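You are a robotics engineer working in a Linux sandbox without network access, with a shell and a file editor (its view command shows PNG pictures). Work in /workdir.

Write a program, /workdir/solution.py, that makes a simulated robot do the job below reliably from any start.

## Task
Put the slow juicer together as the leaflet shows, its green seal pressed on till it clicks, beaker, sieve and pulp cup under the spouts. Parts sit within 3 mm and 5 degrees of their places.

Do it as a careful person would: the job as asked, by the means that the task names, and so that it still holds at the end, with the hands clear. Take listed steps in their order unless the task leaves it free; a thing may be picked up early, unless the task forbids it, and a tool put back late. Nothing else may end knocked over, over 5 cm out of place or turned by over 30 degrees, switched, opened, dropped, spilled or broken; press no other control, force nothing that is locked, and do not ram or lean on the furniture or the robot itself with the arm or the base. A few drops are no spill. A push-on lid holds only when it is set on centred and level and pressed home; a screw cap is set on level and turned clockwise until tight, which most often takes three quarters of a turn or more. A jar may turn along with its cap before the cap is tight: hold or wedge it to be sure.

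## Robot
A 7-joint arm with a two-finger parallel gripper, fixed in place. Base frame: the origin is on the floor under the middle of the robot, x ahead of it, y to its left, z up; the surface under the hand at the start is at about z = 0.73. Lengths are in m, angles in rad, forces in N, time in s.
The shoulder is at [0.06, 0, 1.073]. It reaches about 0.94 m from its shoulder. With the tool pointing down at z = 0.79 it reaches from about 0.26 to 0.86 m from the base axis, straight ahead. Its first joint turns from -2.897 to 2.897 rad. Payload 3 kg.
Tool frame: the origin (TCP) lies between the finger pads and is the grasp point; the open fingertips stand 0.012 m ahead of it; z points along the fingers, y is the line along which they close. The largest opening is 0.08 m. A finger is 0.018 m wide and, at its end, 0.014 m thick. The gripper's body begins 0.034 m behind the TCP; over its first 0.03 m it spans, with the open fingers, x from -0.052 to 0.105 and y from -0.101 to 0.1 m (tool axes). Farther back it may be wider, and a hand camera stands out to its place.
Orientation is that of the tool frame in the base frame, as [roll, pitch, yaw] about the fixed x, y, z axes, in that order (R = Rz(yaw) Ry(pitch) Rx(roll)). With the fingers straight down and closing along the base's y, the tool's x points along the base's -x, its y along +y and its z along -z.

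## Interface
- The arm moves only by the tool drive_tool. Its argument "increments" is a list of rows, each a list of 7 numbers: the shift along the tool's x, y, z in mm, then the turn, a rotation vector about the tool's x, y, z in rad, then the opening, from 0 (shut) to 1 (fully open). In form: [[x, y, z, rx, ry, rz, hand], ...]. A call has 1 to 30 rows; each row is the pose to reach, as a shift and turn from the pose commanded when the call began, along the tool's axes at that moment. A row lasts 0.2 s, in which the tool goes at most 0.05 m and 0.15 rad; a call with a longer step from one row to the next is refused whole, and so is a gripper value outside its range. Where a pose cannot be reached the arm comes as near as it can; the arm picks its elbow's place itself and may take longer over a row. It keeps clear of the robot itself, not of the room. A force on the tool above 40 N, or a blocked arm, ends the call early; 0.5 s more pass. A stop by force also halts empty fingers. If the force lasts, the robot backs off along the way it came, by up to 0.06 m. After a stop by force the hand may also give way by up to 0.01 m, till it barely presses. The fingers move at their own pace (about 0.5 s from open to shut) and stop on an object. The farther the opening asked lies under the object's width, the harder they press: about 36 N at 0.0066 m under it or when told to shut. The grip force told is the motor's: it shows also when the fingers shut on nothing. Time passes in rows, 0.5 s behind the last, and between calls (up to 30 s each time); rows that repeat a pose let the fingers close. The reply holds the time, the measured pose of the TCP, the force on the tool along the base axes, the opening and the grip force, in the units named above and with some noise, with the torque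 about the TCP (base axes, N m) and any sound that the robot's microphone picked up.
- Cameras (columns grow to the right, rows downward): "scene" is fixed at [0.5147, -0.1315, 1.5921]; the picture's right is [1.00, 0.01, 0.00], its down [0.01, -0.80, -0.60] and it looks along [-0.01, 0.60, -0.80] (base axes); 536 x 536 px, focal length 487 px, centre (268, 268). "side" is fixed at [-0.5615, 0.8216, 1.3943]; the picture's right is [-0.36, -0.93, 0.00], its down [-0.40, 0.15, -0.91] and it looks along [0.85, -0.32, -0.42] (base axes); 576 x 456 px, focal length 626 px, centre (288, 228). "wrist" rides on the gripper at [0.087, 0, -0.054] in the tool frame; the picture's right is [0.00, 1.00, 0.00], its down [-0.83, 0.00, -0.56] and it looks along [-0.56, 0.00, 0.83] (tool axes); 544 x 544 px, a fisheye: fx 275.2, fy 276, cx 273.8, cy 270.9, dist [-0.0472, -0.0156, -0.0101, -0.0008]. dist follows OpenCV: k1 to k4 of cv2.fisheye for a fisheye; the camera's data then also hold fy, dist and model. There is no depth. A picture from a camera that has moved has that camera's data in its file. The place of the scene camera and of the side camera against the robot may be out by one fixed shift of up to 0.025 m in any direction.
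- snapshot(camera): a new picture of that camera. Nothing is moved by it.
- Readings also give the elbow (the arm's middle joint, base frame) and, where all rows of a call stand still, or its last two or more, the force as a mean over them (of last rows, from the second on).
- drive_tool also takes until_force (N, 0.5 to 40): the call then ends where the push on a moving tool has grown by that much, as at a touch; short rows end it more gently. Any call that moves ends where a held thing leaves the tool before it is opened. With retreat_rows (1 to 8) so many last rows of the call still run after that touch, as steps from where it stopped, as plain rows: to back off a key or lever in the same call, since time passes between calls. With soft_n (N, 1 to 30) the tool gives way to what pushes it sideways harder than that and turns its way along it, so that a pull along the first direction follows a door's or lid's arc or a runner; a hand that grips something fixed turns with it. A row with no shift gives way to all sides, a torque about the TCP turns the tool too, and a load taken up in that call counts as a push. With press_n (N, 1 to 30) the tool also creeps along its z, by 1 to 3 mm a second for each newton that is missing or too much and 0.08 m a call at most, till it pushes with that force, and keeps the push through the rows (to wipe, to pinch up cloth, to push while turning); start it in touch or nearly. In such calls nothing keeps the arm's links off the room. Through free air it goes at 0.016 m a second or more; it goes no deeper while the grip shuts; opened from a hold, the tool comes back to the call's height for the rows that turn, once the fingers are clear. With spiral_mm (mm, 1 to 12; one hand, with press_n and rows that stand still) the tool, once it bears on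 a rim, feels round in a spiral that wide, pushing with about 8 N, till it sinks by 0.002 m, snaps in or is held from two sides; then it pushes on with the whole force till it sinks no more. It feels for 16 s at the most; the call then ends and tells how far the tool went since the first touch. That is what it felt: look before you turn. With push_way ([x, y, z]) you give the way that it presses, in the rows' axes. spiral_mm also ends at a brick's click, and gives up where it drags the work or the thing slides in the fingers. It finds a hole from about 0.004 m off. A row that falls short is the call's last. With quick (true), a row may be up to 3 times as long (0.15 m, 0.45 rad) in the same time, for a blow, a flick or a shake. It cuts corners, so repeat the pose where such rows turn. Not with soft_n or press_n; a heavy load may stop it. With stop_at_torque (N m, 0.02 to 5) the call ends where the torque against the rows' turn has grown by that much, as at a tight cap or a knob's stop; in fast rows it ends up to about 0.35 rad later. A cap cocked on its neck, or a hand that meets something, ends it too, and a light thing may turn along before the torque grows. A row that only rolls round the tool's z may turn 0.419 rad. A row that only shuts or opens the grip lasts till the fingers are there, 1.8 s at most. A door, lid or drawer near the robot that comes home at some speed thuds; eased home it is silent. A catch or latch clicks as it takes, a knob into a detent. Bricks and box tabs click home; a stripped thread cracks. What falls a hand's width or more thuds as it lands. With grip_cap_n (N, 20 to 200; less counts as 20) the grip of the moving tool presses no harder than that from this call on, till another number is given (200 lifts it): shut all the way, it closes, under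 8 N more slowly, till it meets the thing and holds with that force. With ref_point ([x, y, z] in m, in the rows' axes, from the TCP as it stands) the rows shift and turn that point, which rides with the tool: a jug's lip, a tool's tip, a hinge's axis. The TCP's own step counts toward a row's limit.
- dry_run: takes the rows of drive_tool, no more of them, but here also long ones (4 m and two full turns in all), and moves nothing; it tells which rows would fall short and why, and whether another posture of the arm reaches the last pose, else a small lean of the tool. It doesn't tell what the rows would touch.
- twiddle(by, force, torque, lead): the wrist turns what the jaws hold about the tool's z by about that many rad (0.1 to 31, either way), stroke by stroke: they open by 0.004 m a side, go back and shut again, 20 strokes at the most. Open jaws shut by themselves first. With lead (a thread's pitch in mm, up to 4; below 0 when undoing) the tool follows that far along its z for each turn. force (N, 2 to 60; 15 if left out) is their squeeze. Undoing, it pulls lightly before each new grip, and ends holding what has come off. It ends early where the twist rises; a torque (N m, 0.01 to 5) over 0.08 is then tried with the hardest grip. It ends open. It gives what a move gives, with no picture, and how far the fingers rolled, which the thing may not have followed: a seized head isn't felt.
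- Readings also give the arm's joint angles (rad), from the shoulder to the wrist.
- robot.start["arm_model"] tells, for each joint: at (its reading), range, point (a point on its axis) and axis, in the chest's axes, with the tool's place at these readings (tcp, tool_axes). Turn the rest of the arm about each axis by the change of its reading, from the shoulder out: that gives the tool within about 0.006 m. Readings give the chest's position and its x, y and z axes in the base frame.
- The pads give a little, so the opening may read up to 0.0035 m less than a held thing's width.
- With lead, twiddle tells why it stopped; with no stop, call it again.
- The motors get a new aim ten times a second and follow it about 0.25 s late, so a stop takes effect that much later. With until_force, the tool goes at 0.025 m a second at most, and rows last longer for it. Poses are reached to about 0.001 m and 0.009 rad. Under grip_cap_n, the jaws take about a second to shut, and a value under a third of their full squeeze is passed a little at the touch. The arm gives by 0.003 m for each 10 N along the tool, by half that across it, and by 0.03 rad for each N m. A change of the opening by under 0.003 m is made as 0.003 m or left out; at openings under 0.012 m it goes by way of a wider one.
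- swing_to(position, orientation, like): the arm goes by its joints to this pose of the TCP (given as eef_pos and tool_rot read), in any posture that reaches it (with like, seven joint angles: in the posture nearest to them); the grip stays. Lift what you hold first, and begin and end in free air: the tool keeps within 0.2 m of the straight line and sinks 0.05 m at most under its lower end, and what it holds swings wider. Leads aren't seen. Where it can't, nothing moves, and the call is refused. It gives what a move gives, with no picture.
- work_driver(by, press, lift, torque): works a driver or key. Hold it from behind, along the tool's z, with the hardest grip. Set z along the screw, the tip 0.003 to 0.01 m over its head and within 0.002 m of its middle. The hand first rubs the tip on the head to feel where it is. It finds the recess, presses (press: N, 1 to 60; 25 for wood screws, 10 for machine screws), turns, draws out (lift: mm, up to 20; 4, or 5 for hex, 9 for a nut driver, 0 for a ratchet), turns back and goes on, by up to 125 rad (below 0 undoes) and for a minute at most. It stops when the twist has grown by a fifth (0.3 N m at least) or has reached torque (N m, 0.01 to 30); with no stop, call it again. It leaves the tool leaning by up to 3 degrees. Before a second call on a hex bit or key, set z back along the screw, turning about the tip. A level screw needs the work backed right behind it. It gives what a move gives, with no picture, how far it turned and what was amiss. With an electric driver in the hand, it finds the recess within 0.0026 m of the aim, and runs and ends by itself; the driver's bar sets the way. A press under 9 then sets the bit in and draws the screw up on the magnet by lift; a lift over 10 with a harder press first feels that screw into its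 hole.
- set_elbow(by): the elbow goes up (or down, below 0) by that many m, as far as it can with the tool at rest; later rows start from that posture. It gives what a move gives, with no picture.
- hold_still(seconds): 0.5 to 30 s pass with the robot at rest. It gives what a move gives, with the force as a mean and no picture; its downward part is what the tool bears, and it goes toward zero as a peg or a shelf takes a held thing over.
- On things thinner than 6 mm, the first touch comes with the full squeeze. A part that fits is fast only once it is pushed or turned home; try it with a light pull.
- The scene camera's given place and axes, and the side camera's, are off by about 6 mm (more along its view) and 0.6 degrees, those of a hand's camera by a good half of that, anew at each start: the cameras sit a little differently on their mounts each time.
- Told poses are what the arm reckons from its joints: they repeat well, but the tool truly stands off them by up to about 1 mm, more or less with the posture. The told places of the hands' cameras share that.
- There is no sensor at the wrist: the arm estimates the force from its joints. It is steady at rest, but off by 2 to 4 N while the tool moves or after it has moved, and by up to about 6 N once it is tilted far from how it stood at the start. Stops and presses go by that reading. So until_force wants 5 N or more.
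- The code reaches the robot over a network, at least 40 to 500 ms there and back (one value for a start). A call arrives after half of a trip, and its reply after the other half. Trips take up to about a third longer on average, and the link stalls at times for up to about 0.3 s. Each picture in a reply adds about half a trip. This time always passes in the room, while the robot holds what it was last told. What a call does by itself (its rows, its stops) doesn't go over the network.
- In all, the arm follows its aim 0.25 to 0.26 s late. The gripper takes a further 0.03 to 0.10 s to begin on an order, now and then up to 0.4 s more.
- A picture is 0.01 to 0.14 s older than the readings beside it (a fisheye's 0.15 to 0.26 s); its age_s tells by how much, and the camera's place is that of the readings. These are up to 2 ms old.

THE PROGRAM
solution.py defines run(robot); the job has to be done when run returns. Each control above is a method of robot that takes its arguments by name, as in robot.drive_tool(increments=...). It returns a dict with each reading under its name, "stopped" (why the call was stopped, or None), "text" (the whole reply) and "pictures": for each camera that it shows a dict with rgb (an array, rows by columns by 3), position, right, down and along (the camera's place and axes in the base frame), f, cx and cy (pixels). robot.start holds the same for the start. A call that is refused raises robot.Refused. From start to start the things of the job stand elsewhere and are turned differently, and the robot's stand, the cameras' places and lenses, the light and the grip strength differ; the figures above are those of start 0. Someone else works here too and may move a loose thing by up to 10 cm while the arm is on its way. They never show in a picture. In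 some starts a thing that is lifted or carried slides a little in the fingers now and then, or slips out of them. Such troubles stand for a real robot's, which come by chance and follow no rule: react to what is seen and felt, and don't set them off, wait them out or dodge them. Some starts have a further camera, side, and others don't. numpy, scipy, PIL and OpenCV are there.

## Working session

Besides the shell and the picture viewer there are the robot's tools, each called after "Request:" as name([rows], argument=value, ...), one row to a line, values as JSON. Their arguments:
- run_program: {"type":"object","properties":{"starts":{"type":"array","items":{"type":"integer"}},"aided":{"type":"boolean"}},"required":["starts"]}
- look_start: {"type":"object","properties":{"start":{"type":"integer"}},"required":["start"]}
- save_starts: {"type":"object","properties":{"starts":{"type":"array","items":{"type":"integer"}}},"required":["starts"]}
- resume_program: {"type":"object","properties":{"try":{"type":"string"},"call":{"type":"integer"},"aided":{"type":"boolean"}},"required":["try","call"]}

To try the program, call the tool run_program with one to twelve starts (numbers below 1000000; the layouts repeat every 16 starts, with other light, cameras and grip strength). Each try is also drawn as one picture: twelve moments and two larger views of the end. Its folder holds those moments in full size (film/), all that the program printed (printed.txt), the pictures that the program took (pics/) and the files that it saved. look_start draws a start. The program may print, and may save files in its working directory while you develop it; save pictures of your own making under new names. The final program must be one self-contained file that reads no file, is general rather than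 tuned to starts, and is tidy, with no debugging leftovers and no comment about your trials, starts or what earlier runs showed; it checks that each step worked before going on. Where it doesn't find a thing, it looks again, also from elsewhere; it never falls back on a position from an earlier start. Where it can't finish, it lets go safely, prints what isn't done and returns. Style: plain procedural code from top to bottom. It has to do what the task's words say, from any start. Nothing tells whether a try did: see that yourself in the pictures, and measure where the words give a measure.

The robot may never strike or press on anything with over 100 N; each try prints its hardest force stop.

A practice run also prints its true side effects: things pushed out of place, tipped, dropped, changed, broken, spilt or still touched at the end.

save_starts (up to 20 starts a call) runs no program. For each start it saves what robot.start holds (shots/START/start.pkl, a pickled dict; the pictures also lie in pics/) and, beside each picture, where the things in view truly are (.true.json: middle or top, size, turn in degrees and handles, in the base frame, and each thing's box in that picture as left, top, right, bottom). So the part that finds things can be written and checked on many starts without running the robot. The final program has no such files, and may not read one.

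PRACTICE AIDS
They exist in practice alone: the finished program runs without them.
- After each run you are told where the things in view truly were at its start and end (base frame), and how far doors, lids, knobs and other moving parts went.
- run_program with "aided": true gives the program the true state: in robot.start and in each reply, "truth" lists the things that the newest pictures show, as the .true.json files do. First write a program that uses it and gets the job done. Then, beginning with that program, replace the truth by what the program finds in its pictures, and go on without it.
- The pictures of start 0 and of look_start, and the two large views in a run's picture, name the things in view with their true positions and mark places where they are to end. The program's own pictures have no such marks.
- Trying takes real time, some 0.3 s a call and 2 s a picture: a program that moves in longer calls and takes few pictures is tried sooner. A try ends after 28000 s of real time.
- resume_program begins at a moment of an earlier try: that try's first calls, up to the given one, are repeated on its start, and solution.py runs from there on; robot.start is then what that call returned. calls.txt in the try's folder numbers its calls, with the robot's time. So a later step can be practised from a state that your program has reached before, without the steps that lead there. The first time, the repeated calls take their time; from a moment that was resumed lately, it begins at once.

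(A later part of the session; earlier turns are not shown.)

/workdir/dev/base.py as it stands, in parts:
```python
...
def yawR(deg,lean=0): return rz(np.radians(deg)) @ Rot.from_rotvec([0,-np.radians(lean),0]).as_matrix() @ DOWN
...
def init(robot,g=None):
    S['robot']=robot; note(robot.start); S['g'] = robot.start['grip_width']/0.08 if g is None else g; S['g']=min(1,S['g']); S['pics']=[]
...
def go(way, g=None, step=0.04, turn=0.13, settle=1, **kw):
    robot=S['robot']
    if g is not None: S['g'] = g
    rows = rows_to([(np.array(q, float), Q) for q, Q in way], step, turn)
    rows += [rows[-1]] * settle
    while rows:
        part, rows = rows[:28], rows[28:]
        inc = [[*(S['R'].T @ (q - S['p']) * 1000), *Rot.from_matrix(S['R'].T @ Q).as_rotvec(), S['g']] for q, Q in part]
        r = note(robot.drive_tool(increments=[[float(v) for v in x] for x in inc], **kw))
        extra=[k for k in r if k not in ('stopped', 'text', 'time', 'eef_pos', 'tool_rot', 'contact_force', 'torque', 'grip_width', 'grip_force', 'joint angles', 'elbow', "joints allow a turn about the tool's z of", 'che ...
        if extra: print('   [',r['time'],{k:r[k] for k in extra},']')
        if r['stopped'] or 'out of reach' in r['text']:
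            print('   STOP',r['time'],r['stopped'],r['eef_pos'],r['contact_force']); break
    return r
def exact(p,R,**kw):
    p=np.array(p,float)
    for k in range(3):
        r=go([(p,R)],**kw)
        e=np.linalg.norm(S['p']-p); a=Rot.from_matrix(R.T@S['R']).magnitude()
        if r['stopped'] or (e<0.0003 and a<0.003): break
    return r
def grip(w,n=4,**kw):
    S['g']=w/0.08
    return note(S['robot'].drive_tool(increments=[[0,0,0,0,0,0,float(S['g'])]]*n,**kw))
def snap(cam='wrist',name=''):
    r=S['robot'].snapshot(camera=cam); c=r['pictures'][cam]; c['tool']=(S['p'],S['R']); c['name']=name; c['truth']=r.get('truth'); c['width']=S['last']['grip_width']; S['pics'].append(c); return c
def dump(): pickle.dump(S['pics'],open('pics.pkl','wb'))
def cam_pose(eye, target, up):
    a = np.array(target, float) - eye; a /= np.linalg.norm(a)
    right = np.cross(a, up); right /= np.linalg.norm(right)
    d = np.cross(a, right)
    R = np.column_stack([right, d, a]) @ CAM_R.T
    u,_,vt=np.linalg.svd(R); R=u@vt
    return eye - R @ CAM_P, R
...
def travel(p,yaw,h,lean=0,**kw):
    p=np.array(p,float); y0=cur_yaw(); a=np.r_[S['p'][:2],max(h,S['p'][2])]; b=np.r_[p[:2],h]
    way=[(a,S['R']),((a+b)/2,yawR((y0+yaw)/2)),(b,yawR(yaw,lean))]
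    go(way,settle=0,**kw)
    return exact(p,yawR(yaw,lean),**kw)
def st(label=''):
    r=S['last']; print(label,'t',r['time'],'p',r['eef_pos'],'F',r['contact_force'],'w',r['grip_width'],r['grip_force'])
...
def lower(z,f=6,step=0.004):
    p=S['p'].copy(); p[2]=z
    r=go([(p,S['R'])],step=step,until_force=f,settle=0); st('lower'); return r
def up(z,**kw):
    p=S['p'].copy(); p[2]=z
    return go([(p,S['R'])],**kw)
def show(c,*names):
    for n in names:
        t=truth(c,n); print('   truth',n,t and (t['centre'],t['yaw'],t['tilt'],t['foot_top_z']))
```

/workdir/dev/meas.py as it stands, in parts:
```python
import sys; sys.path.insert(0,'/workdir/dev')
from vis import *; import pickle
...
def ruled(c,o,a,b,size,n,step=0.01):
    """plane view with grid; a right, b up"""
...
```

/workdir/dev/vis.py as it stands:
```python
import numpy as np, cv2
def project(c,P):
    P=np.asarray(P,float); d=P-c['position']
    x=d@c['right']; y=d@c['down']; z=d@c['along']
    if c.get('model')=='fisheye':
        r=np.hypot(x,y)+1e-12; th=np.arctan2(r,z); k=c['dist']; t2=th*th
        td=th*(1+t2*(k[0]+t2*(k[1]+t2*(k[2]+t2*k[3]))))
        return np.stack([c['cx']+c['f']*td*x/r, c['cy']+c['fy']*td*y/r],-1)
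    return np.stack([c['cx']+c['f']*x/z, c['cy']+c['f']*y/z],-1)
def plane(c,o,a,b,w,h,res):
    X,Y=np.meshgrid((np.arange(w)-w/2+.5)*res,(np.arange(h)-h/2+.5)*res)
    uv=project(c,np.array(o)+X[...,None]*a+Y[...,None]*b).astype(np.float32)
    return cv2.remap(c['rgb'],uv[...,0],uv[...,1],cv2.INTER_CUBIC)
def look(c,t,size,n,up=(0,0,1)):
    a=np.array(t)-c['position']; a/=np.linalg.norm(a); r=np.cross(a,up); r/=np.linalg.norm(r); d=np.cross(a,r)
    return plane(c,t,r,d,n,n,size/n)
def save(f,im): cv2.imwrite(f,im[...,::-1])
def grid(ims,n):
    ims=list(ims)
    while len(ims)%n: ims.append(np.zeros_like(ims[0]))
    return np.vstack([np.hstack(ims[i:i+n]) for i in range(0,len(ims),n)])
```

Request:
run_program(starts=[13], aided=true)

```text
start 13: the program ran to its end; ended at 113 s after 83 calls; force stops 0; side effects: none; picture: runs/007_start13/film.png
truly, at the start (base frame, m): juicer motor middle [0.427, 0.357, 0.812], turned -45.0 degrees; juicer bowl middle [0.147, 0.486, 0.774], turned -45.0 degrees; wiper frame middle [0.207, 0.606, 0.762], turned -45.0 degrees; juicer strainer middle [0.322, 0.54, 0.765], turned -45.0 degrees; auger middle [0.581, 0.021, 0.771], turned -45.0 degrees; chute lid middle [0.5, 0.123, 0.781], turned -45.0 degrees; fruit pusher middle [0.713, 0.153, 0.773], turned -172.0 degrees; spout stopper middle [0.181, 0.346, 0.745], turned 173.0 degrees; juice beaker middle [0.568, 0.224, 0.775], turned -45.0 degrees; pulp cup middle [0.646, 0.093, 0.775], turned -147.0 degrees; froth sieve middle [0.67, 0.27, 0.747], turned 41.0 degrees; green seal middle [0.346, 0.717, 0.734], turned 33.0 degrees; left draining tray middle [0.224, 0.532, 0.736], turned -45.0 degrees; right draining tray middle [0.603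, 0.153, 0.736], turned -45.0 degrees; juicer leaflet middle [0.761, 0.651, 1.033], turned -46.0 degrees
truly, at the end (base frame, m): juicer motor middle [0.427, 0.357, 0.812], turned -45.0 degrees; juicer bowl middle [0.441, 0.368, 0.892], turned -45.0 degrees; wiper frame middle [0.207, 0.606, 0.762], turned -45.0 degrees; juicer strainer middle [0.322, 0.54, 0.765], turned -45.0 degrees; auger middle [0.581, 0.021, 0.771], turned -45.0 degrees; chute lid middle [0.5, 0.123, 0.781], turned -45.0 degrees; fruit pusher middle [0.713, 0.153, 0.773], turned -172.0 degrees; spout stopper middle [0.181, 0.346, 0.745], turned 173.0 degrees; juice beaker middle [0.338, 0.385, 0.779], turned -65.0 degrees; pulp cup middle [0.456, 0.268, 0.779], turned -91.0 degrees; froth sieve middle [0.339, 0.385, 0.817], turned 21.0 degrees; green seal middle [0.346, 0.717, 0.734], turned 33.0 degrees; right draining tray middle [0.603, 0.153, 0.736], turned -45.0 degrees; left draining tray middle [0.224, 0.532, 0.736], turned -45.0 degrees; juicer leaflet middle [0.761, 0.651, 1.033], turned -46.0 degrees
 the tool got"} ]
   STOP 24.2 stopped in row 9: the force on the tool changed by as much as was asked; the commanded pose now lies on the row's line, as far along as the tool got [0.3383, 0.3842, 0.8163] [1.5, -0.8, 0.6]
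lower t 24.2 p [0.3383, 0.3842, 0.8163] F [1.5, -0.8, 0.6] w 0.0704 31.1
   truth juice beaker ([0.338, 0.385, 0.779], -65.0, 0, [0.738, 0.82])
pulp cup t 38.2 p [0.6458, 0.0933, 0.8118] F [1.6, -0.4, 0.2] w 0.08 0.1
gripped t 40.2 p [0.6458, 0.0934, 0.8118] F [1.7, -0.3, 0.2] w 0.0704 31.1
   [ 51.4 {'stopped in row 8': "the force on the tool changed by as much as was asked; the commanded pose now lies on the row's line, as far along as the tool got"} ]
   STOP 51.4 stopped in row 8: the force on the tool changed by as much as was asked; the commanded pose now lies on the row's line, as far along as the tool got [0.4555, 0.2677, 0.8193] [1.2, -1.0, -0.7]
lower t 51.4 p [0.4555, 0.2677, 0.8193] F [1.2, -1.0, -0.7] w 0.0704 30.9
   truth pulp cup ([0.456, 0.268, 0.779], -91.0, 0, [0.738, 0.82])
froth sieve t 66.0 p [0.6695, 0.2699, 0.7589] F [0.5, -1.6, -1.2] w 0.08 0.0
gripped t 68.0 p [0.6695, 0.2697, 0.7588] F [0.7, -1.6, -1.2] w 0.0728 30.8
   [ 80.0 {'stopped in row 9': "the force on the tool changed by as much as was asked; the commanded pose now lies on the row's line, as far along as the tool got"} ]
   STOP 80.0 stopped in row 9: the force on the tool changed by as much as was asked; the commanded pose now lies on the row's line, as far along as the tool got [0.3381, 0.385, 0.8287] [2.8, -1.3, 1.4]
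lower t 80.0 p [0.3381, 0.385, 0.8287] F [2.8, -1.3, 1.4] w 0.0728 31.3
   truth froth sieve ([0.339, 0.385, 0.817], 21.0, 0, [0.804, 0.83])
gripped t 96.0 p [0.1822, 0.4445, 0.7973] F [-0.4, -0.9, 0.5] w 0.0037 31.0
   truth juicer bowl ([0.147, 0.486, 0.876], -46.0, 1, [0.835, 0.917])
   truth juicer bowl ([0.442, 0.368, 0.937], -45.0, 1, [0.896, 0.978])
   [ 109.7 {'stopped in row 14': "the force on the tool changed by as much as was asked; the commanded pose now lies on the row's line, as far along as the tool got"} ]
   STOP 109.7 stopped in row 14: the force on the tool changed by as much as was asked; the commanded pose now lies on the row's line, as far along as the tool got [0.4762, 0.3279, 0.9152] [0.4, -0.2, 1.0]
lower t 109.7 p [0.4762, 0.3279, 0.9152] F [0.4, -0.2, 1.0] w 0.0037 31.1
   truth juicer bowl ([0.441, 0.368, 0.892], -45.0, 0, [0.852, 0.932])
   truth juicer bowl ([0.441, 0.368, 0.892], -45.0, 0, [0.852, 0.932])
```

```bash
cd /workdir; cat > /tmp/sh.py <<'EOF'
import sys; sys.path.insert(0,'/workdir/dev')
from meas import *
P=pickle.load(open(sys.argv[1]+'/pics.pkl','rb'))
print([(i,c['name']) for i,c in enumerate(P)])
idx=[int(a) for a in sys.argv[2].split(',')] if len(sys.argv)>2 else range(len(P))
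n=int(sys.argv[3]) if len(sys.argv)>3 else 3
ims=[]
for i in idx:
    im=P[i]['rgb']
    im=cv2.resize(im[::-1,::-1][70:474,70:474] if 'fy' in P[i] else im,(1500//n,1500//n),interpolation=cv2.INTER_CUBIC).copy(); cv2.putText(im,f"{i} {P[i]['name']}",(5,15),0,.5,(255,255,0),1); ims.append(im)
save('/tmp/a.png',grid(ims,n))
EOF
python3 /tmp/sh.py runs/007_start13 1,2,6,9,10,12,14,15,18,3,11,17 4
```

```text
[(0, 'juice beaker pre'), (1, 'juice beaker held'), (2, 'juice beaker over'), (3, 'juice beaker done'), (4, 'pulp cup pre'), (5, 'pulp cup held'), (6, 'pulp cup over'), (7, 'pulp cup done'), (8, 'froth sieve pre'), (9, 'froth sieve held'), (10, 'froth sieve over'), (11, 'froth sieve done'), (12, 'bowl look'), (13, 'bowl pre'), (14, 'bowl held'), (15, 'bowl over'), (16, 'bowl over'), (17, 'bowl down'), (18, 'bowl done')]
```

View /tmp/a.png

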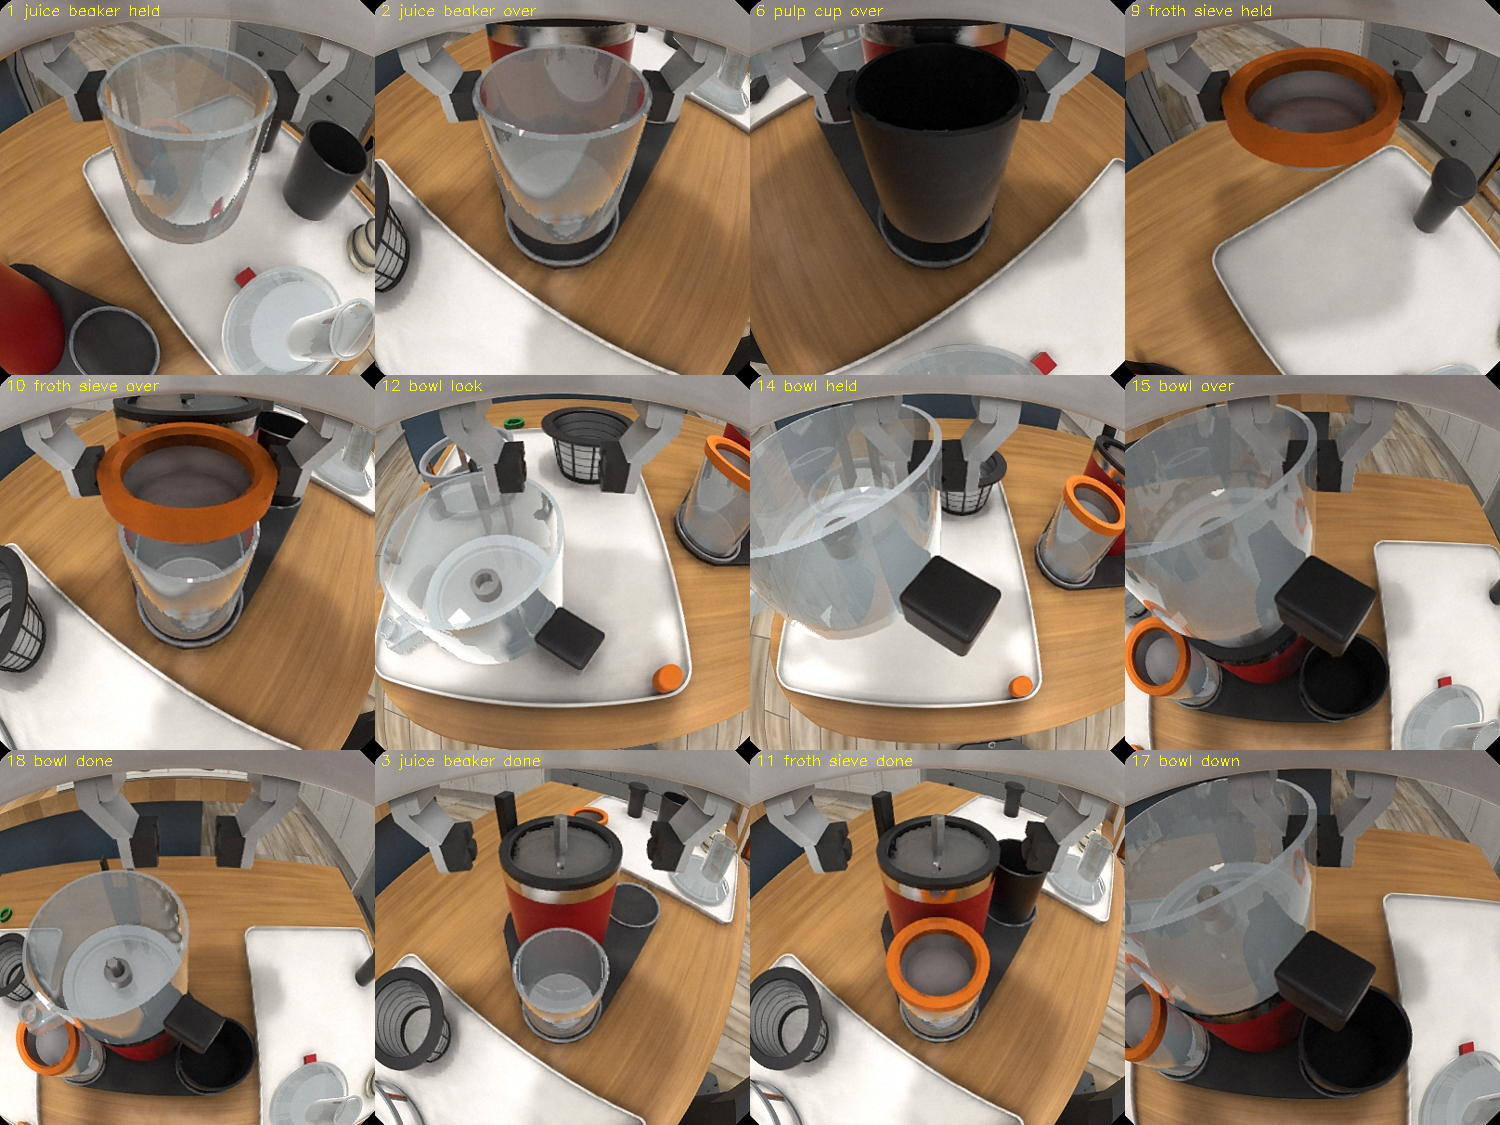

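```bash
cd /workdir; cat > dev/e1.py <<'EOF'
def run(robot):
    init(robot)
    A=np.array([.427,.357,0])+V*.0142
    grip(.08)
    for y in (-45,45,135,225):
        travel(A+Z*.955,y,.99); snap(name='bowl %d'%y)
    p,R=cam_pose(A+Z*1.0-V*.005,A+Z*.87,-V); travel(p,45,1.0); exact(p,R); snap(name='top')
    travel(A+Z*.96,45,1.0)
    o=np.array([.346,.717,0])
    travel(o+Z*.79,45,1.0,g=.6); snap(name='seal look')
    exact(o+Z*.7455,yawR(45),step=.01); snap(name='seal pre')
    grip(0,7,grip_cap_n=20); st('gripped'); up(.8); show(snap(name='seal held'),'green seal')
    travel(A+Z*.95,45,1.0); show(snap(name='seal over'),'green seal')
    lower(.88); show(snap(name='seal down'),'green seal')
    grip(.045); show(snap(name='seal rel'),'green seal'); up(.96); show(snap(name='seal done'),'green seal')
    dump()
EOF
cat dev/base.py dev/e1.py > solution.py
```

```text
(no output)
```

Request:
resume_program(try="007_start13", call=83, aided=true)

```text
start 13: the program ran to its end; ended at 191 s after 52 calls; force stops 2, the hardest at 76 N; side effects: none; picture: runs/008_start13/film.png
truly, at the start (base frame, m): juicer motor middle [0.427, 0.357, 0.812], turned -45.0 degrees; juicer bowl middle [0.147, 0.486, 0.774], turned -45.0 degrees; wiper frame middle [0.207, 0.606, 0.762], turned -45.0 degrees; juicer strainer middle [0.322, 0.54, 0.765], turned -45.0 degrees; auger middle [0.581, 0.021, 0.771], turned -45.0 degrees; chute lid middle [0.5, 0.123, 0.781], turned -45.0 degrees; fruit pusher middle [0.713, 0.153, 0.773], turned -172.0 degrees; spout stopper middle [0.181, 0.346, 0.745], turned 173.0 degrees; juice beaker middle [0.568, 0.224, 0.775], turned -45.0 degrees; pulp cup middle [0.646, 0.093, 0.775], turned -147.0 degrees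; froth sieve middle [0.67, 0.27, 0.747], turned 41.0 degrees; green seal middle [0.346, 0.717, 0.734], turned 33.0 degrees; left draining tray middle [0.224, 0.532, 0.736], turned -45.0 degrees; right draining tray middle [0.603, 0.153, 0.736], turned -45.0 degrees; juicer leaflet middle [0.761, 0.651, 1.033], turned -46.0 degrees
truly, at the end (base frame, m): juicer motor middle [0.427, 0.357, 0.812], turned -45.0 degrees; juicer bowl middle [0.44, 0.368, 0.892], turned -45.0 degrees; wiper frame middle [0.207, 0.606, 0.762], turned -45.0 degrees; juicer strainer middle [0.322, 0.541, 0.765], turned -44.0 degrees; auger middle [0.581, 0.021, 0.771], turned -45.0 degrees; chute lid middle [0.5, 0.123, 0.781], turned -45.0 degrees; fruit pusher middle [0.713, 0.153, 0.773], turned -172.0 degrees; spout stopper middle [0.181, 0.346, 0.745], turned 173.0 degrees; juice beaker middle [0.338, 0.385, 0.779], turned -65.0 degrees; pulp cup middle [0.456, 0.268, 0.779], turned -91.0 degrees; froth sieve middle [0.339, 0.385, 0.817], turned 21.0 degrees; green seal middle [0.389, 0.552, 0.738], turned -3.0 degrees; right draining tray middle [0.603, 0.153, 0.736], turned -45.0 degrees; left draining tray middle [0.224, 0.532, 0.736], turned -45.0 degrees; juicer leaflet middle [0.761, 0.651, 1.033], turned -46.0 degrees
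truly, parts that move: coffee mill drawer slides from 0 (shut) to 70 (open) mm: -0 at the start, -0 to -0 on the way, -0 at the end
 hardest at 76 N', 'stopped in row 5': 'the force on the tool passed its limit at 41 N (the readings are from after the stop); the commanded pose is now the measured one'} ]
   STOP 153.6 stopped in row 5: the force on the tool passed its limit at 41 N (the readings are from after the stop); the commanded pose is now the measured one [0.4685, 0.3981, 0.9382] [0.7, -0.5, 1.2]
   [ 155.8 {'stops so far': '2, the hardest at 76 N'} ]
   [ 157.1 {'stops so far': '2, the hardest at 76 N'} ]
   [ 158.2 {'stops so far': '2, the hardest at 76 N'} ]
   [ 159.3 {'stops so far': '2, the hardest at 76 N'} ]
   [ 162.4 {'stops so far': '2, the hardest at 76 N'} ]
   [ 164.5 {'stops so far': '2, the hardest at 76 N'} ]
   [ 165.7 {'stops so far': '2, the hardest at 76 N'} ]
   [ 166.8 {'stops so far': '2, the hardest at 76 N'} ]
   [ 169.0 {'stops so far': '2, the hardest at 76 N'} ]
   [ 170.1 {'stops so far': '2, the hardest at 76 N'} ]
   [ 171.2 {'stops so far': '2, the hardest at 76 N'} ]
gripped t 174.5 p [0.3463, 0.7163, 0.7454] F [1.8, -0.8, 0.1] w 0.0177 17.0
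   [ 175.8 {'stops so far': '2, the hardest at 76 N'} ]
   truth green seal ([0.346, 0.716, 0.789], 43.0, 0, [0.785, 0.794])
   [ 179.6 {'heard': 'thud', 'stops so far': '2, the hardest at 76 N', 'stopped in row 15': 'the held thing left the tool; the commanded pose is now the measured one'} ]
   STOP 179.6 stopped in row 15: the held thing left the tool; the commanded pose is now the measured one [0.4297, 0.4025, 0.9999] [0.8, -1.8, -0.8]
   [ 180.9 {'stops so far': '2, the hardest at 76 N'} ]
   [ 182.0 {'stops so far': '2, the hardest at 76 N'} ]
   [ 183.1 {'stops so far': '2, the hardest at 76 N'} ]
   truth green seal ([0.389, 0.552, 0.738], -3.0, 0, [0.734, 0.743])
   [ 187.1 {'stops so far': '2, the hardest at 76 N', 'stopped in row 15': "the force on the tool changed by as much as was asked; the commanded pose now lies on the row's line, as far along as the tool got"} ]
   STOP 187.1 stopped in row 15: the force on the tool changed by as much as was asked; the commanded pose now lies on the row's line, as far along as the tool got [0.4374, 0.3669, 0.8985] [0.2, 0.0, 0.7]
lower t 187.1 p [0.4374, 0.3669, 0.8985] F [0.2, 0.0, 0.7] w 0.0 11.1
   truth green seal ([0.389, 0.552, 0.738], -3.0, 0, [0.734, 0.743])
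   truth green seal ([0.389, 0.552, 0.738], -3.0, 0, [0.734, 0.743])
   [ 190.7 {'stops so far': '2, the hardest at 76 N'} ]
   truth green seal ([0.389, 0.552, 0.738], -3.0, 0, [0.734, 0.743])
```

```bash
cd /workdir; head -c 1800 runs/008_start13/printed.txt; cat runs/008_start13/calls.txt | tail -55 | tr '\n' ';'; python3 /tmp/sh.py runs/008_start13 0,1,2,3,4,5,6,7,8,9,10,11 4
```

```text
   [ 152.0 {'stops so far': '1, the hardest at 76 N', 'stopped in row 4': 'the force on the tool passed its limit at 76 N (the readings are from after the stop); the commanded pose is now the measured one'} ]
   STOP 152.0 stopped in row 4: the force on the tool passed its limit at 76 N (the readings are from after the stop); the commanded pose is now the measured one [0.4654, 0.3962, 0.9393] [1.1, 0.2, 2.1]
   [ 153.6 {'stops so far': '2, the hardest at 76 N', 'stopped in row 5': 'the force on the tool passed its limit at 41 N (the readings are from after the stop); the commanded pose is now the measured one'} ]
   STOP 153.6 stopped in row 5: the force on the tool passed its limit at 41 N (the readings are from after the stop); the commanded pose is now the measured one [0.4685, 0.3981, 0.9382] [0.7, -0.5, 1.2]
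   [ 155.8 {'stops so far': '2, the hardest at 76 N'} ]
   [ 157.1 {'stops so far': '2, the hardest at 76 N'} ]
   [ 158.2 {'stops so far': '2, the hardest at 76 N'} ]
   [ 159.3 {'stops so far': '2, the hardest at 76 N'} ]
   [ 162.4 {'stops so far': '2, the hardest at 76 N'} ]
   [ 164.5 {'stops so far': '2, the hardest at 76 N'} ]
   [ 165.7 {'stops so far': '2, the hardest at 76 N'} ]
   [ 166.8 {'stops so far': '2, the hardest at 76 N'} ]
   [ 169.0 {'stops so far': '2, the hardest at 76 N'} ]
   [ 170.1 {'stops so far': '2, the hardest at 76 N'} ]
   [ 171.2 {'stops so far': '2, the hardest at 76 N'} ]
gripped t 174.5 p [0.3463, 0.7163, 0.7454] F [1.8, -0.8, 0.1] w 0.0177 17.0
   [ 175.8 {'stops so far': '2, the hardest at 76 N'} ]
   truth green seal ([0.346, 0.716, 0.789], 43.0, 0, [0.785, 0.794])
   [ 179.6 {'heard': 'thud', 'stops so far': '2, the hardest at 76 N', 'stopped in row 15': 'the held thing left the tool; the commanded pose is now the measu81 111.7 s drive_tool;82 113.0 s drive_tool;83 113.2 s snapshot;84 115.2 s drive_tool;85 118.8 s drive_tool;86 120.0 s drive_tool;87 121.1 s drive_tool;88 122.2 s drive_tool;89 122.4 s snapshot;90 126.2 s drive_tool;91 127.2 s drive_tool;92 128.3 s drive_tool;93 129.4 s drive_tool;94 129.7 s snapshot;95 133.5 s drive_tool;96 134.6 s drive_tool;97 135.7 s drive_tool;98 136.8 s drive_tool;99 137.0 s snapshot;100 140.7 s drive_tool;101 141.8 s drive_tool;102 142.9 s drive_tool;103 144.0 s drive_tool;104 144.2 s snapshot;105 150.6 s drive_tool;106 152.0 s drive_tool;107 153.6 s drive_tool;108 153.8 s snapshot;109 155.8 s drive_tool;110 157.1 s drive_tool;111 158.2 s drive_tool;112 159.3 s drive_tool;113 162.4 s drive_tool;114 164.5 s drive_tool;115 165.7 s drive_tool;116 166.8 s drive_tool;117 167.0 s snapshot;118 169.0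 s drive_tool;119 170.1 s drive_tool;120 171.2 s drive_tool;121 171.3 s snapshot;122 174.5 s drive_tool;123 175.8 s drive_tool;124 176.0 s snapshot;125 179.6 s drive_tool;126 180.9 s drive_tool;127 182.0 s drive_tool;128 183.1 s drive_tool;129 183.3 s snapshot;130 187.1 s drive_tool;131 187.3 s snapshot;132 189.1 s drive_tool;133 189.3 s snapshot;134 190.7 s drive_tool;135 190.9 s snapshot;[(0, 'bowl -45'), (1, 'bowl 45'), (2, 'bowl 135'), (3, 'bowl 225'), (4, 'top'), (5, 'seal look'), (6, 'seal pre'), (7, 'seal held'), (8, 'seal over'), (9, 'seal down'), (10, 'seal rel'), (11, 'seal done')]
```

View /tmp/a.png

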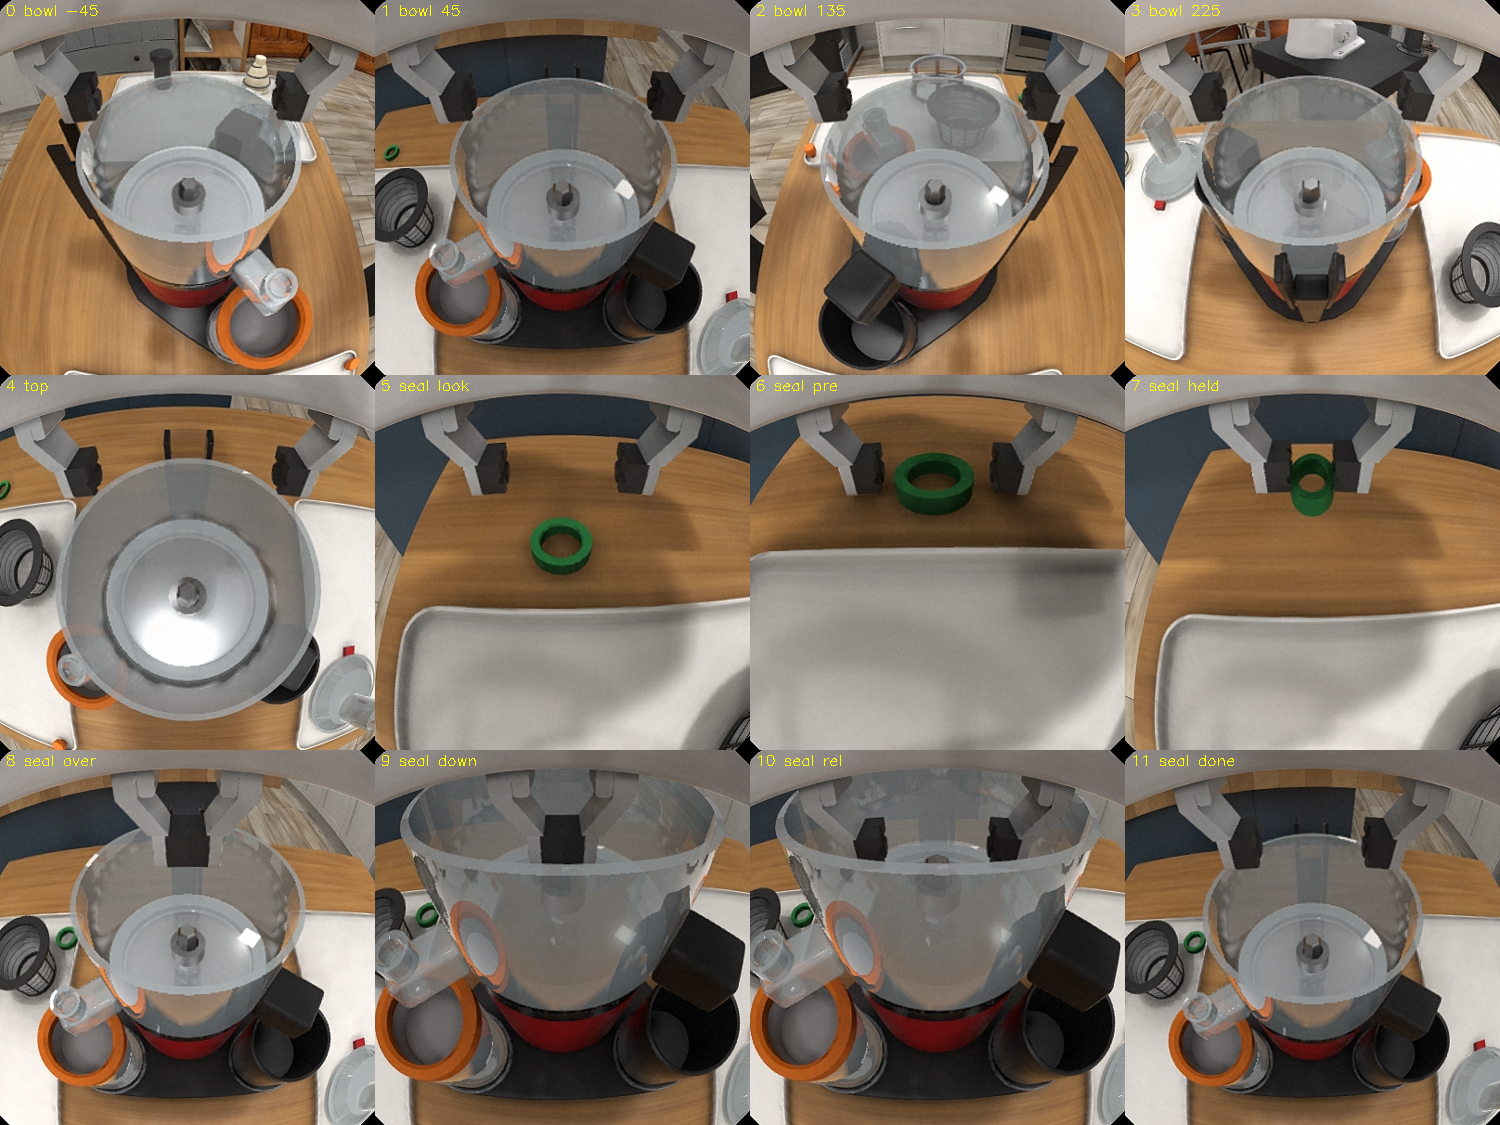

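```bash
cd /workdir; sed -i "s/'chest axes', 'truth', 'pictures')\]/'chest axes', 'truth', 'pictures','stops so far') and not k.startswith('stopped in')]/; s/r\['stopped'\],r\['eef_pos'\]/str(r['stopped'])[:75],r['eef_pos']/" dev/base.py
cat > dev/e1.py <<'EOF'
def run(robot):
    init(robot)
    A=np.array([.427,.357,0])+V*.0142
    for w in (.037,.0335,.030):
        grip(w,4); st('grip %.4f'%w)
    up(.8); show(snap(name='seal held'),'green seal'); st()
    travel(A+Z*.95,45,1.0); show(snap(name='seal over'),'green seal')
    lower(.88); show(snap(name='seal down'),'green seal')
    grip(.045); show(snap(name='seal rel'),'green seal'); up(.96); show(snap(name='seal done'),'green seal')
    dump()
EOF
cat dev/base.py dev/e1.py > solution.py
```

```text
(no output)
```

Request:
resume_program(try="008_start13", call=121, aided=true)

```text
start 13: the program ran to its end; ended at 194 s after 16 calls; force stops 2, the hardest at 76 N; side effects: none; picture: runs/009_start13/film.png
truly, at the start (base frame, m): juicer motor middle [0.427, 0.357, 0.812], turned -45.0 degrees; juicer bowl middle [0.147, 0.486, 0.774], turned -45.0 degrees; wiper frame middle [0.207, 0.606, 0.762], turned -45.0 degrees; juicer strainer middle [0.322, 0.54, 0.765], turned -45.0 degrees; auger middle [0.581, 0.021, 0.771], turned -45.0 degrees; chute lid middle [0.5, 0.123, 0.781], turned -45.0 degrees; fruit pusher middle [0.713, 0.153, 0.773], turned -172.0 degrees; spout stopper middle [0.181, 0.346, 0.745], turned 173.0 degrees; juice beaker middle [0.568, 0.224, 0.775], turned -45.0 degrees; pulp cup middle [0.646, 0.093, 0.775], turned -147.0 degrees; froth sieve middle [0.67, 0.27, 0.747], turned 41.0 degrees; green seal middle [0.346, 0.717, 0.734], turned 33.0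 degrees; left draining tray middle [0.224, 0.532, 0.736], turned -45.0 degrees; right draining tray middle [0.603, 0.153, 0.736], turned -45.0 degrees; juicer leaflet middle [0.761, 0.651, 1.033], turned -46.0 degrees
truly, at the end (base frame, m): juicer motor middle [0.427, 0.357, 0.812], turned -45.0 degrees; juicer bowl middle [0.44, 0.368, 0.892], turned -45.0 degrees; wiper frame middle [0.207, 0.606, 0.762], turned -45.0 degrees; juicer strainer middle [0.322, 0.54, 0.765], turned -45.0 degrees; auger middle [0.581, 0.021, 0.771], turned -45.0 degrees; chute lid middle [0.5, 0.123, 0.781], turned -45.0 degrees; fruit pusher middle [0.713, 0.153, 0.773], turned -172.0 degrees; spout stopper middle [0.181, 0.346, 0.745], turned 173.0 degrees; juice beaker middle [0.338, 0.385, 0.779], turned -65.0 degrees; pulp cup middle [0.456, 0.268, 0.779], turned -91.0 degrees; froth sieve middle [0.339, 0.385, 0.817], turned 21.0 degrees; green seal middle [0.437, 0.368, 0.874], turned 31.0 degrees; left draining tray middle [0.224, 0.532, 0.736], turned -45.0 degrees; right draining tray middle [0.603, 0.153, 0.736], turned -45.0 degrees; juicer leaflet middle [0.761, 0.651, 1.033], turned -46.0 degrees
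truly, parts that move: coffee mill drawer slides from 0 (shut) to 70 (open) mm: -0 at the start, -0 to -0 on the way, -0 at the end
grip 0.0370 t 173.1 p [0.3463, 0.7163, 0.7454] F [2.4, -0.3, -0.7] w 0.0369 0.0
grip 0.0335 t 174.6 p [0.3463, 0.7163, 0.7454] F [2.3, -0.3, -0.6] w 0.0341 0.1
grip 0.0300 t 176.1 p [0.3463, 0.7164, 0.7455] F [2.4, 0.0, -0.4] w 0.0298 1.1
   truth green seal ([0.347, 0.717, 0.789], 33.0, 0, [0.784, 0.793])
 t 177.4 p [0.3463, 0.7166, 0.7999] F [1.8, -0.4, -0.2] w 0.0298 1.6
   truth green seal ([0.437, 0.367, 0.939], 33.0, 0, [0.934, 0.943])
   STOP 189.5 stopped in row 17: the force on the tool changed by as much as was asked; t [0.4378, 0.3675, 0.893] [2.6, -0.2, 3.0]
lower t 189.5 p [0.4378, 0.3675, 0.893] F [2.6, -0.2, 3.0] w 0.0329 11.1
   truth green seal ([0.438, 0.368, 0.882], 33.0, 0, [0.877, 0.887])
   truth green seal ([0.437, 0.368, 0.874], 31.0, 26, [0.859, 0.888])
   truth green seal ([0.437, 0.368, 0.874], 31.0, 26, [0.859, 0.888])
```

```bash
cd /workdir; cat > /tmp/m7.py <<'EOF'
import sys; sys.path.insert(0,'/workdir/dev')
from meas import *
P=pickle.load(open('runs/009_start13/pics.pkl','rb'))
A=np.array([.427,.357,0])+V*.0142
save('/tmp/a.png',grid([look(P[0],P[0]['tool'][0]-Z*.01,.07,500),look(P[1],A+Z*.91,.14,500),look(P[2],A+Z*.88,.1,500),look(P[3],A+Z*.88,.1,500),look(P[4],A+Z*.875,.08,500)],3))
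EOF
python3 /tmp/m7.py; cat runs/009_start13/calls.txt | tail -17 | tr '\n' ';'
```

```text
121 171.3 s snapshot;122 173.1 s drive_tool;123 174.6 s drive_tool;124 176.1 s drive_tool;125 177.4 s drive_tool;126 177.6 s snapshot;127 181.6 s drive_tool;128 182.9 s drive_tool;129 184.0 s drive_tool;130 185.1 s drive_tool;131 185.3 s snapshot;132 189.5 s drive_tool;133 189.7 s snapshot;134 191.5 s drive_tool;135 191.7 s snapshot;136 193.1 s drive_tool;137 193.3 s snapshot;
```

View /tmp/a.png

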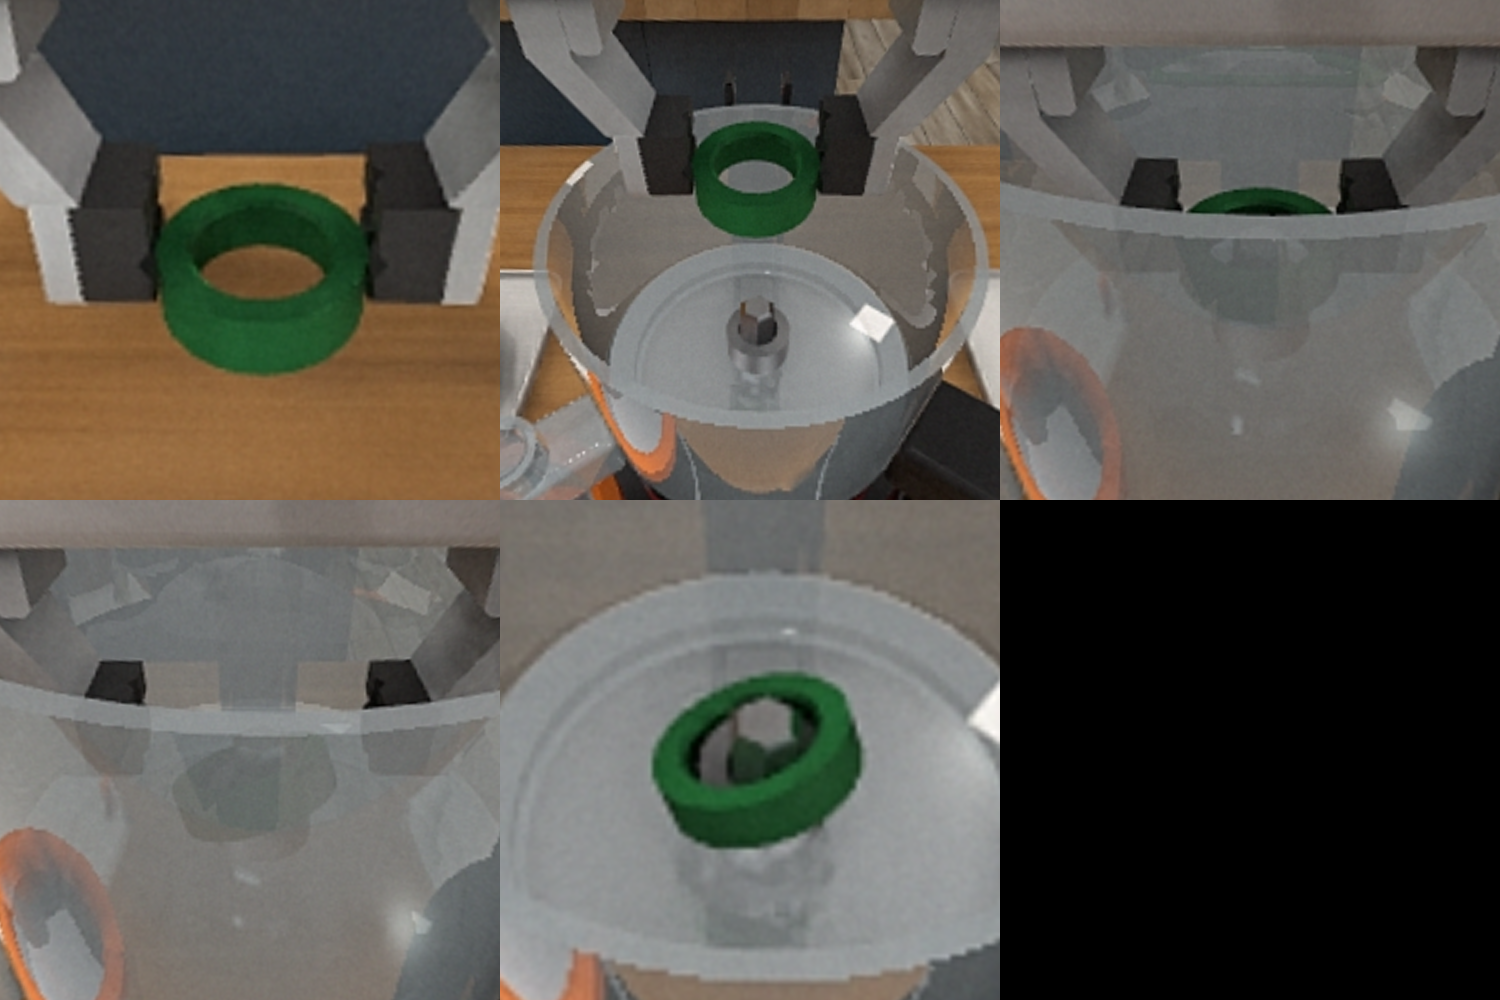

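```bash
cd /workdir; cat > dev/e1.py <<'EOF'
def run(robot):
    init(robot)
    A=np.array([.427,.357,0])+V*.0142
    o=np.array([.581,.021,0])
    travel(o+Z*.86,10,1.0,g=.5); exact(o+Z*.8085,yawR(10),step=.01)
    grip(0,5,grip_cap_n=200); st('gripped'); up(.95); show(snap(name='auger held'),'auger')
    e=np.array([0.6997, -0.3333, 1.3976]); al=np.array([-0.2178, 0.762, -0.6099])
    p=e+al*.3+Z*.06
    y=np.degrees(np.arctan2(-al[1],-al[0]))
    travel(p,y,p[2])
    for l in (75,100,112):
        go([(p,yawR(y,l))],turn=.08); st(); snap('scene','under')
    go([(p,yawR(y,0))],turn=.08)
    travel(A+Z*1.03,45,1.1); show(snap(name='auger over'),'auger','green seal')
    go([(A+Z*.975,yawR(45))],step=.01)
    for f in (6,12,20,30):
        lower(.92,f,step=.002); show(snap(name='auger down'),'auger','green seal')
    up(1.03,step=.01); show(snap(name='auger up'),'auger','green seal')
    dump()
EOF
cat dev/base.py dev/e1.py > solution.py
```

```text
(no output)
```

Request:
resume_program(try="009_start13", call=137, aided=true)

```text
start 13: the program ran to its end; ended at 260 s after 37 calls; force stops 0; side effects: sj auger is still touched; picture: runs/010_start13/film.png
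truly, at the start (base frame, m): juicer motor middle [0.427, 0.357, 0.812], turned -45.0 degrees; juicer bowl middle [0.147, 0.486, 0.774], turned -45.0 degrees; wiper frame middle [0.207, 0.606, 0.762], turned -45.0 degrees; juicer strainer middle [0.322, 0.54, 0.765], turned -45.0 degrees; auger middle [0.581, 0.021, 0.771], turned -45.0 degrees; chute lid middle [0.5, 0.123, 0.781], turned -45.0 degrees; fruit pusher middle [0.713, 0.153, 0.773], turned -172.0 degrees; spout stopper middle [0.181, 0.346, 0.745], turned 173.0 degrees; juice beaker middle [0.568, 0.224, 0.775], turned -45.0 degrees; pulp cup middle [0.646, 0.093, 0.775], turned -147.0 degrees; froth sieve middle [0.67, 0.27, 0.747], turned 41.0 degrees; green seal middle [0.346, 0.717, 0.734], turned 33.0 degrees; left draining tray middle [0.224, 0.532, 0.736], turned -45.0 degrees; right draining tray middle [0.603, 0.153, 0.736], turned -45.0 degrees; juicer leaflet middle [0.761, 0.651, 1.033], turned -46.0 degrees
truly, at the end (base frame, m): juicer motor middle [0.427, 0.357, 0.812], turned -45.0 degrees; juicer bowl middle [0.44, 0.368, 0.892], turned -45.0 degrees; wiper frame middle [0.207, 0.606, 0.762], turned -45.0 degrees; juicer strainer middle [0.322, 0.54, 0.765], turned -45.0 degrees; auger middle [0.437, 0.366, 0.992], turned -6.0 degrees; chute lid middle [0.5, 0.123, 0.781], turned -45.0 degrees; fruit pusher middle [0.713, 0.153, 0.773], turned -172.0 degrees; spout stopper middle [0.181, 0.346, 0.745], turned 173.0 degrees; juice beaker middle [0.338, 0.385, 0.779], turned -65.0 degrees; pulp cup middle [0.456, 0.268, 0.779], turned -91.0 degrees; froth sieve middle [0.339, 0.385, 0.817], turned 21.0 degrees; green seal middle [0.436, 0.367, 0.874], turned 29.0 degrees; left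 draining tray middle [0.224, 0.532, 0.736], turned -45.0 degrees; right draining tray middle [0.603, 0.153, 0.736], turned -45.0 degrees; juicer leaflet middle [0.761, 0.651, 1.033], turned -46.0 degrees
gripped t 206.6 p [0.581, 0.0209, 0.809] F [1.7, -0.3, -0.8] w 0.0192 31.2
   truth auger ([0.581, 0.02, 0.912], -45.0, 0, [0.875, 0.95])
 t 221.7 p [0.6346, -0.1046, 1.2747] F [2.1, 1.7, -2.3] w 0.0192 31.4
 t 224.1 p [0.6344, -0.1047, 1.2747] F [2.6, 0.9, -1.1] w 0.0192 30.9
 t 228.7 p [0.6345, -0.1044, 1.2746] F [1.7, 0.2, -2.4] w 0.0192 31.0
   truth auger ([0.436, 0.366, 0.992], -7.0, 0, [0.955, 1.03])
   truth green seal ([0.437, 0.368, 0.874], 31.0, 26, [0.859, 0.888])
   STOP 249.2 stopped in row 17: the force on the tool changed by as much as was asked; t [0.4374, 0.3675, 0.9459] [1.6, -2.0, -0.5]
lower t 249.2 p [0.4374, 0.3675, 0.9459] F [1.6, -2.0, -0.5] w 0.0192 30.9
   truth auger ([0.437, 0.367, 0.908], -7.0, 0, [0.871, 0.946])
   truth green seal ([0.437, 0.368, 0.874], 31.0, 26, [0.859, 0.888])
   STOP 251.1 stopped in row 5: the force on the tool changed by as much as was asked; th [0.4375, 0.3676, 0.9458] [2.2, 0.6, 1.2]
lower t 251.1 p [0.4375, 0.3676, 0.9458] F [2.2, 0.6, 1.2] w 0.0192 30.4
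   truth auger ([0.437, 0.367, 0.908], -7.0, 0, [0.871, 0.946])
   truth green seal ([0.437, 0.368, 0.874], 31.0, 26, [0.859, 0.888])
   STOP 253.5 stopped in row 6: the force on the tool changed by as much as was asked; th [0.4375, 0.3678, 0.9457] [2.0, -0.4, 0.2]
lower t 253.5 p [0.4375, 0.3678, 0.9457] F [2.0, -0.4, 0.2] w 0.0192 30.7
   truth auger ([0.437, 0.367, 0.908], -6.0, 0, [0.87, 0.946])
   truth green seal ([0.437, 0.368, 0.874], 31.0, 26, [0.86, 0.888])
   STOP 256.2 stopped in row 9: the force on the tool changed by as much as was asked; th [0.4376, 0.3683, 0.9458] [0.6, -3.1, 4.4]
lower t 256.2 p [0.4376, 0.3683, 0.9458] F [0.6, -3.1, 4.4] w 0.0192 31.0
   truth auger ([0.437, 0.367, 0.909], -6.0, 0, [0.871, 0.946])
   truth green seal ([0.437, 0.368, 0.874], 31.0, 26, [0.859, 0.888])
   truth auger ([0.437, 0.366, 0.992], -6.0, 0, [0.954, 1.029])
   truth green seal ([0.436, 0.367, 0.874], 29.0, 22, [0.861, 0.886])
```

```bash
cd /workdir; cat > /tmp/m7.py <<'EOF'
import sys; sys.path.insert(0,'/workdir/dev')
from meas import *
P=pickle.load(open('runs/010_start13/pics.pkl','rb'))
A=np.array([.427,.357,0])+V*.0142
ims=[]
for c in P[1:4]:
    p,R=c['tool']; ims.append(ruled(c,p+R[:,2]*.075,R[:,1],R[:,0],.09,500,.005))
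save('/tmp/a.png',grid(ims+[look(P[4],A+Z*.92,.16,500),look(P[5],A+Z*.9,.14,500),look(P[-1],A+Z*.88,.1,500)],3))
EOF
python3 /tmp/m7.py
```

```text
(no output)
```

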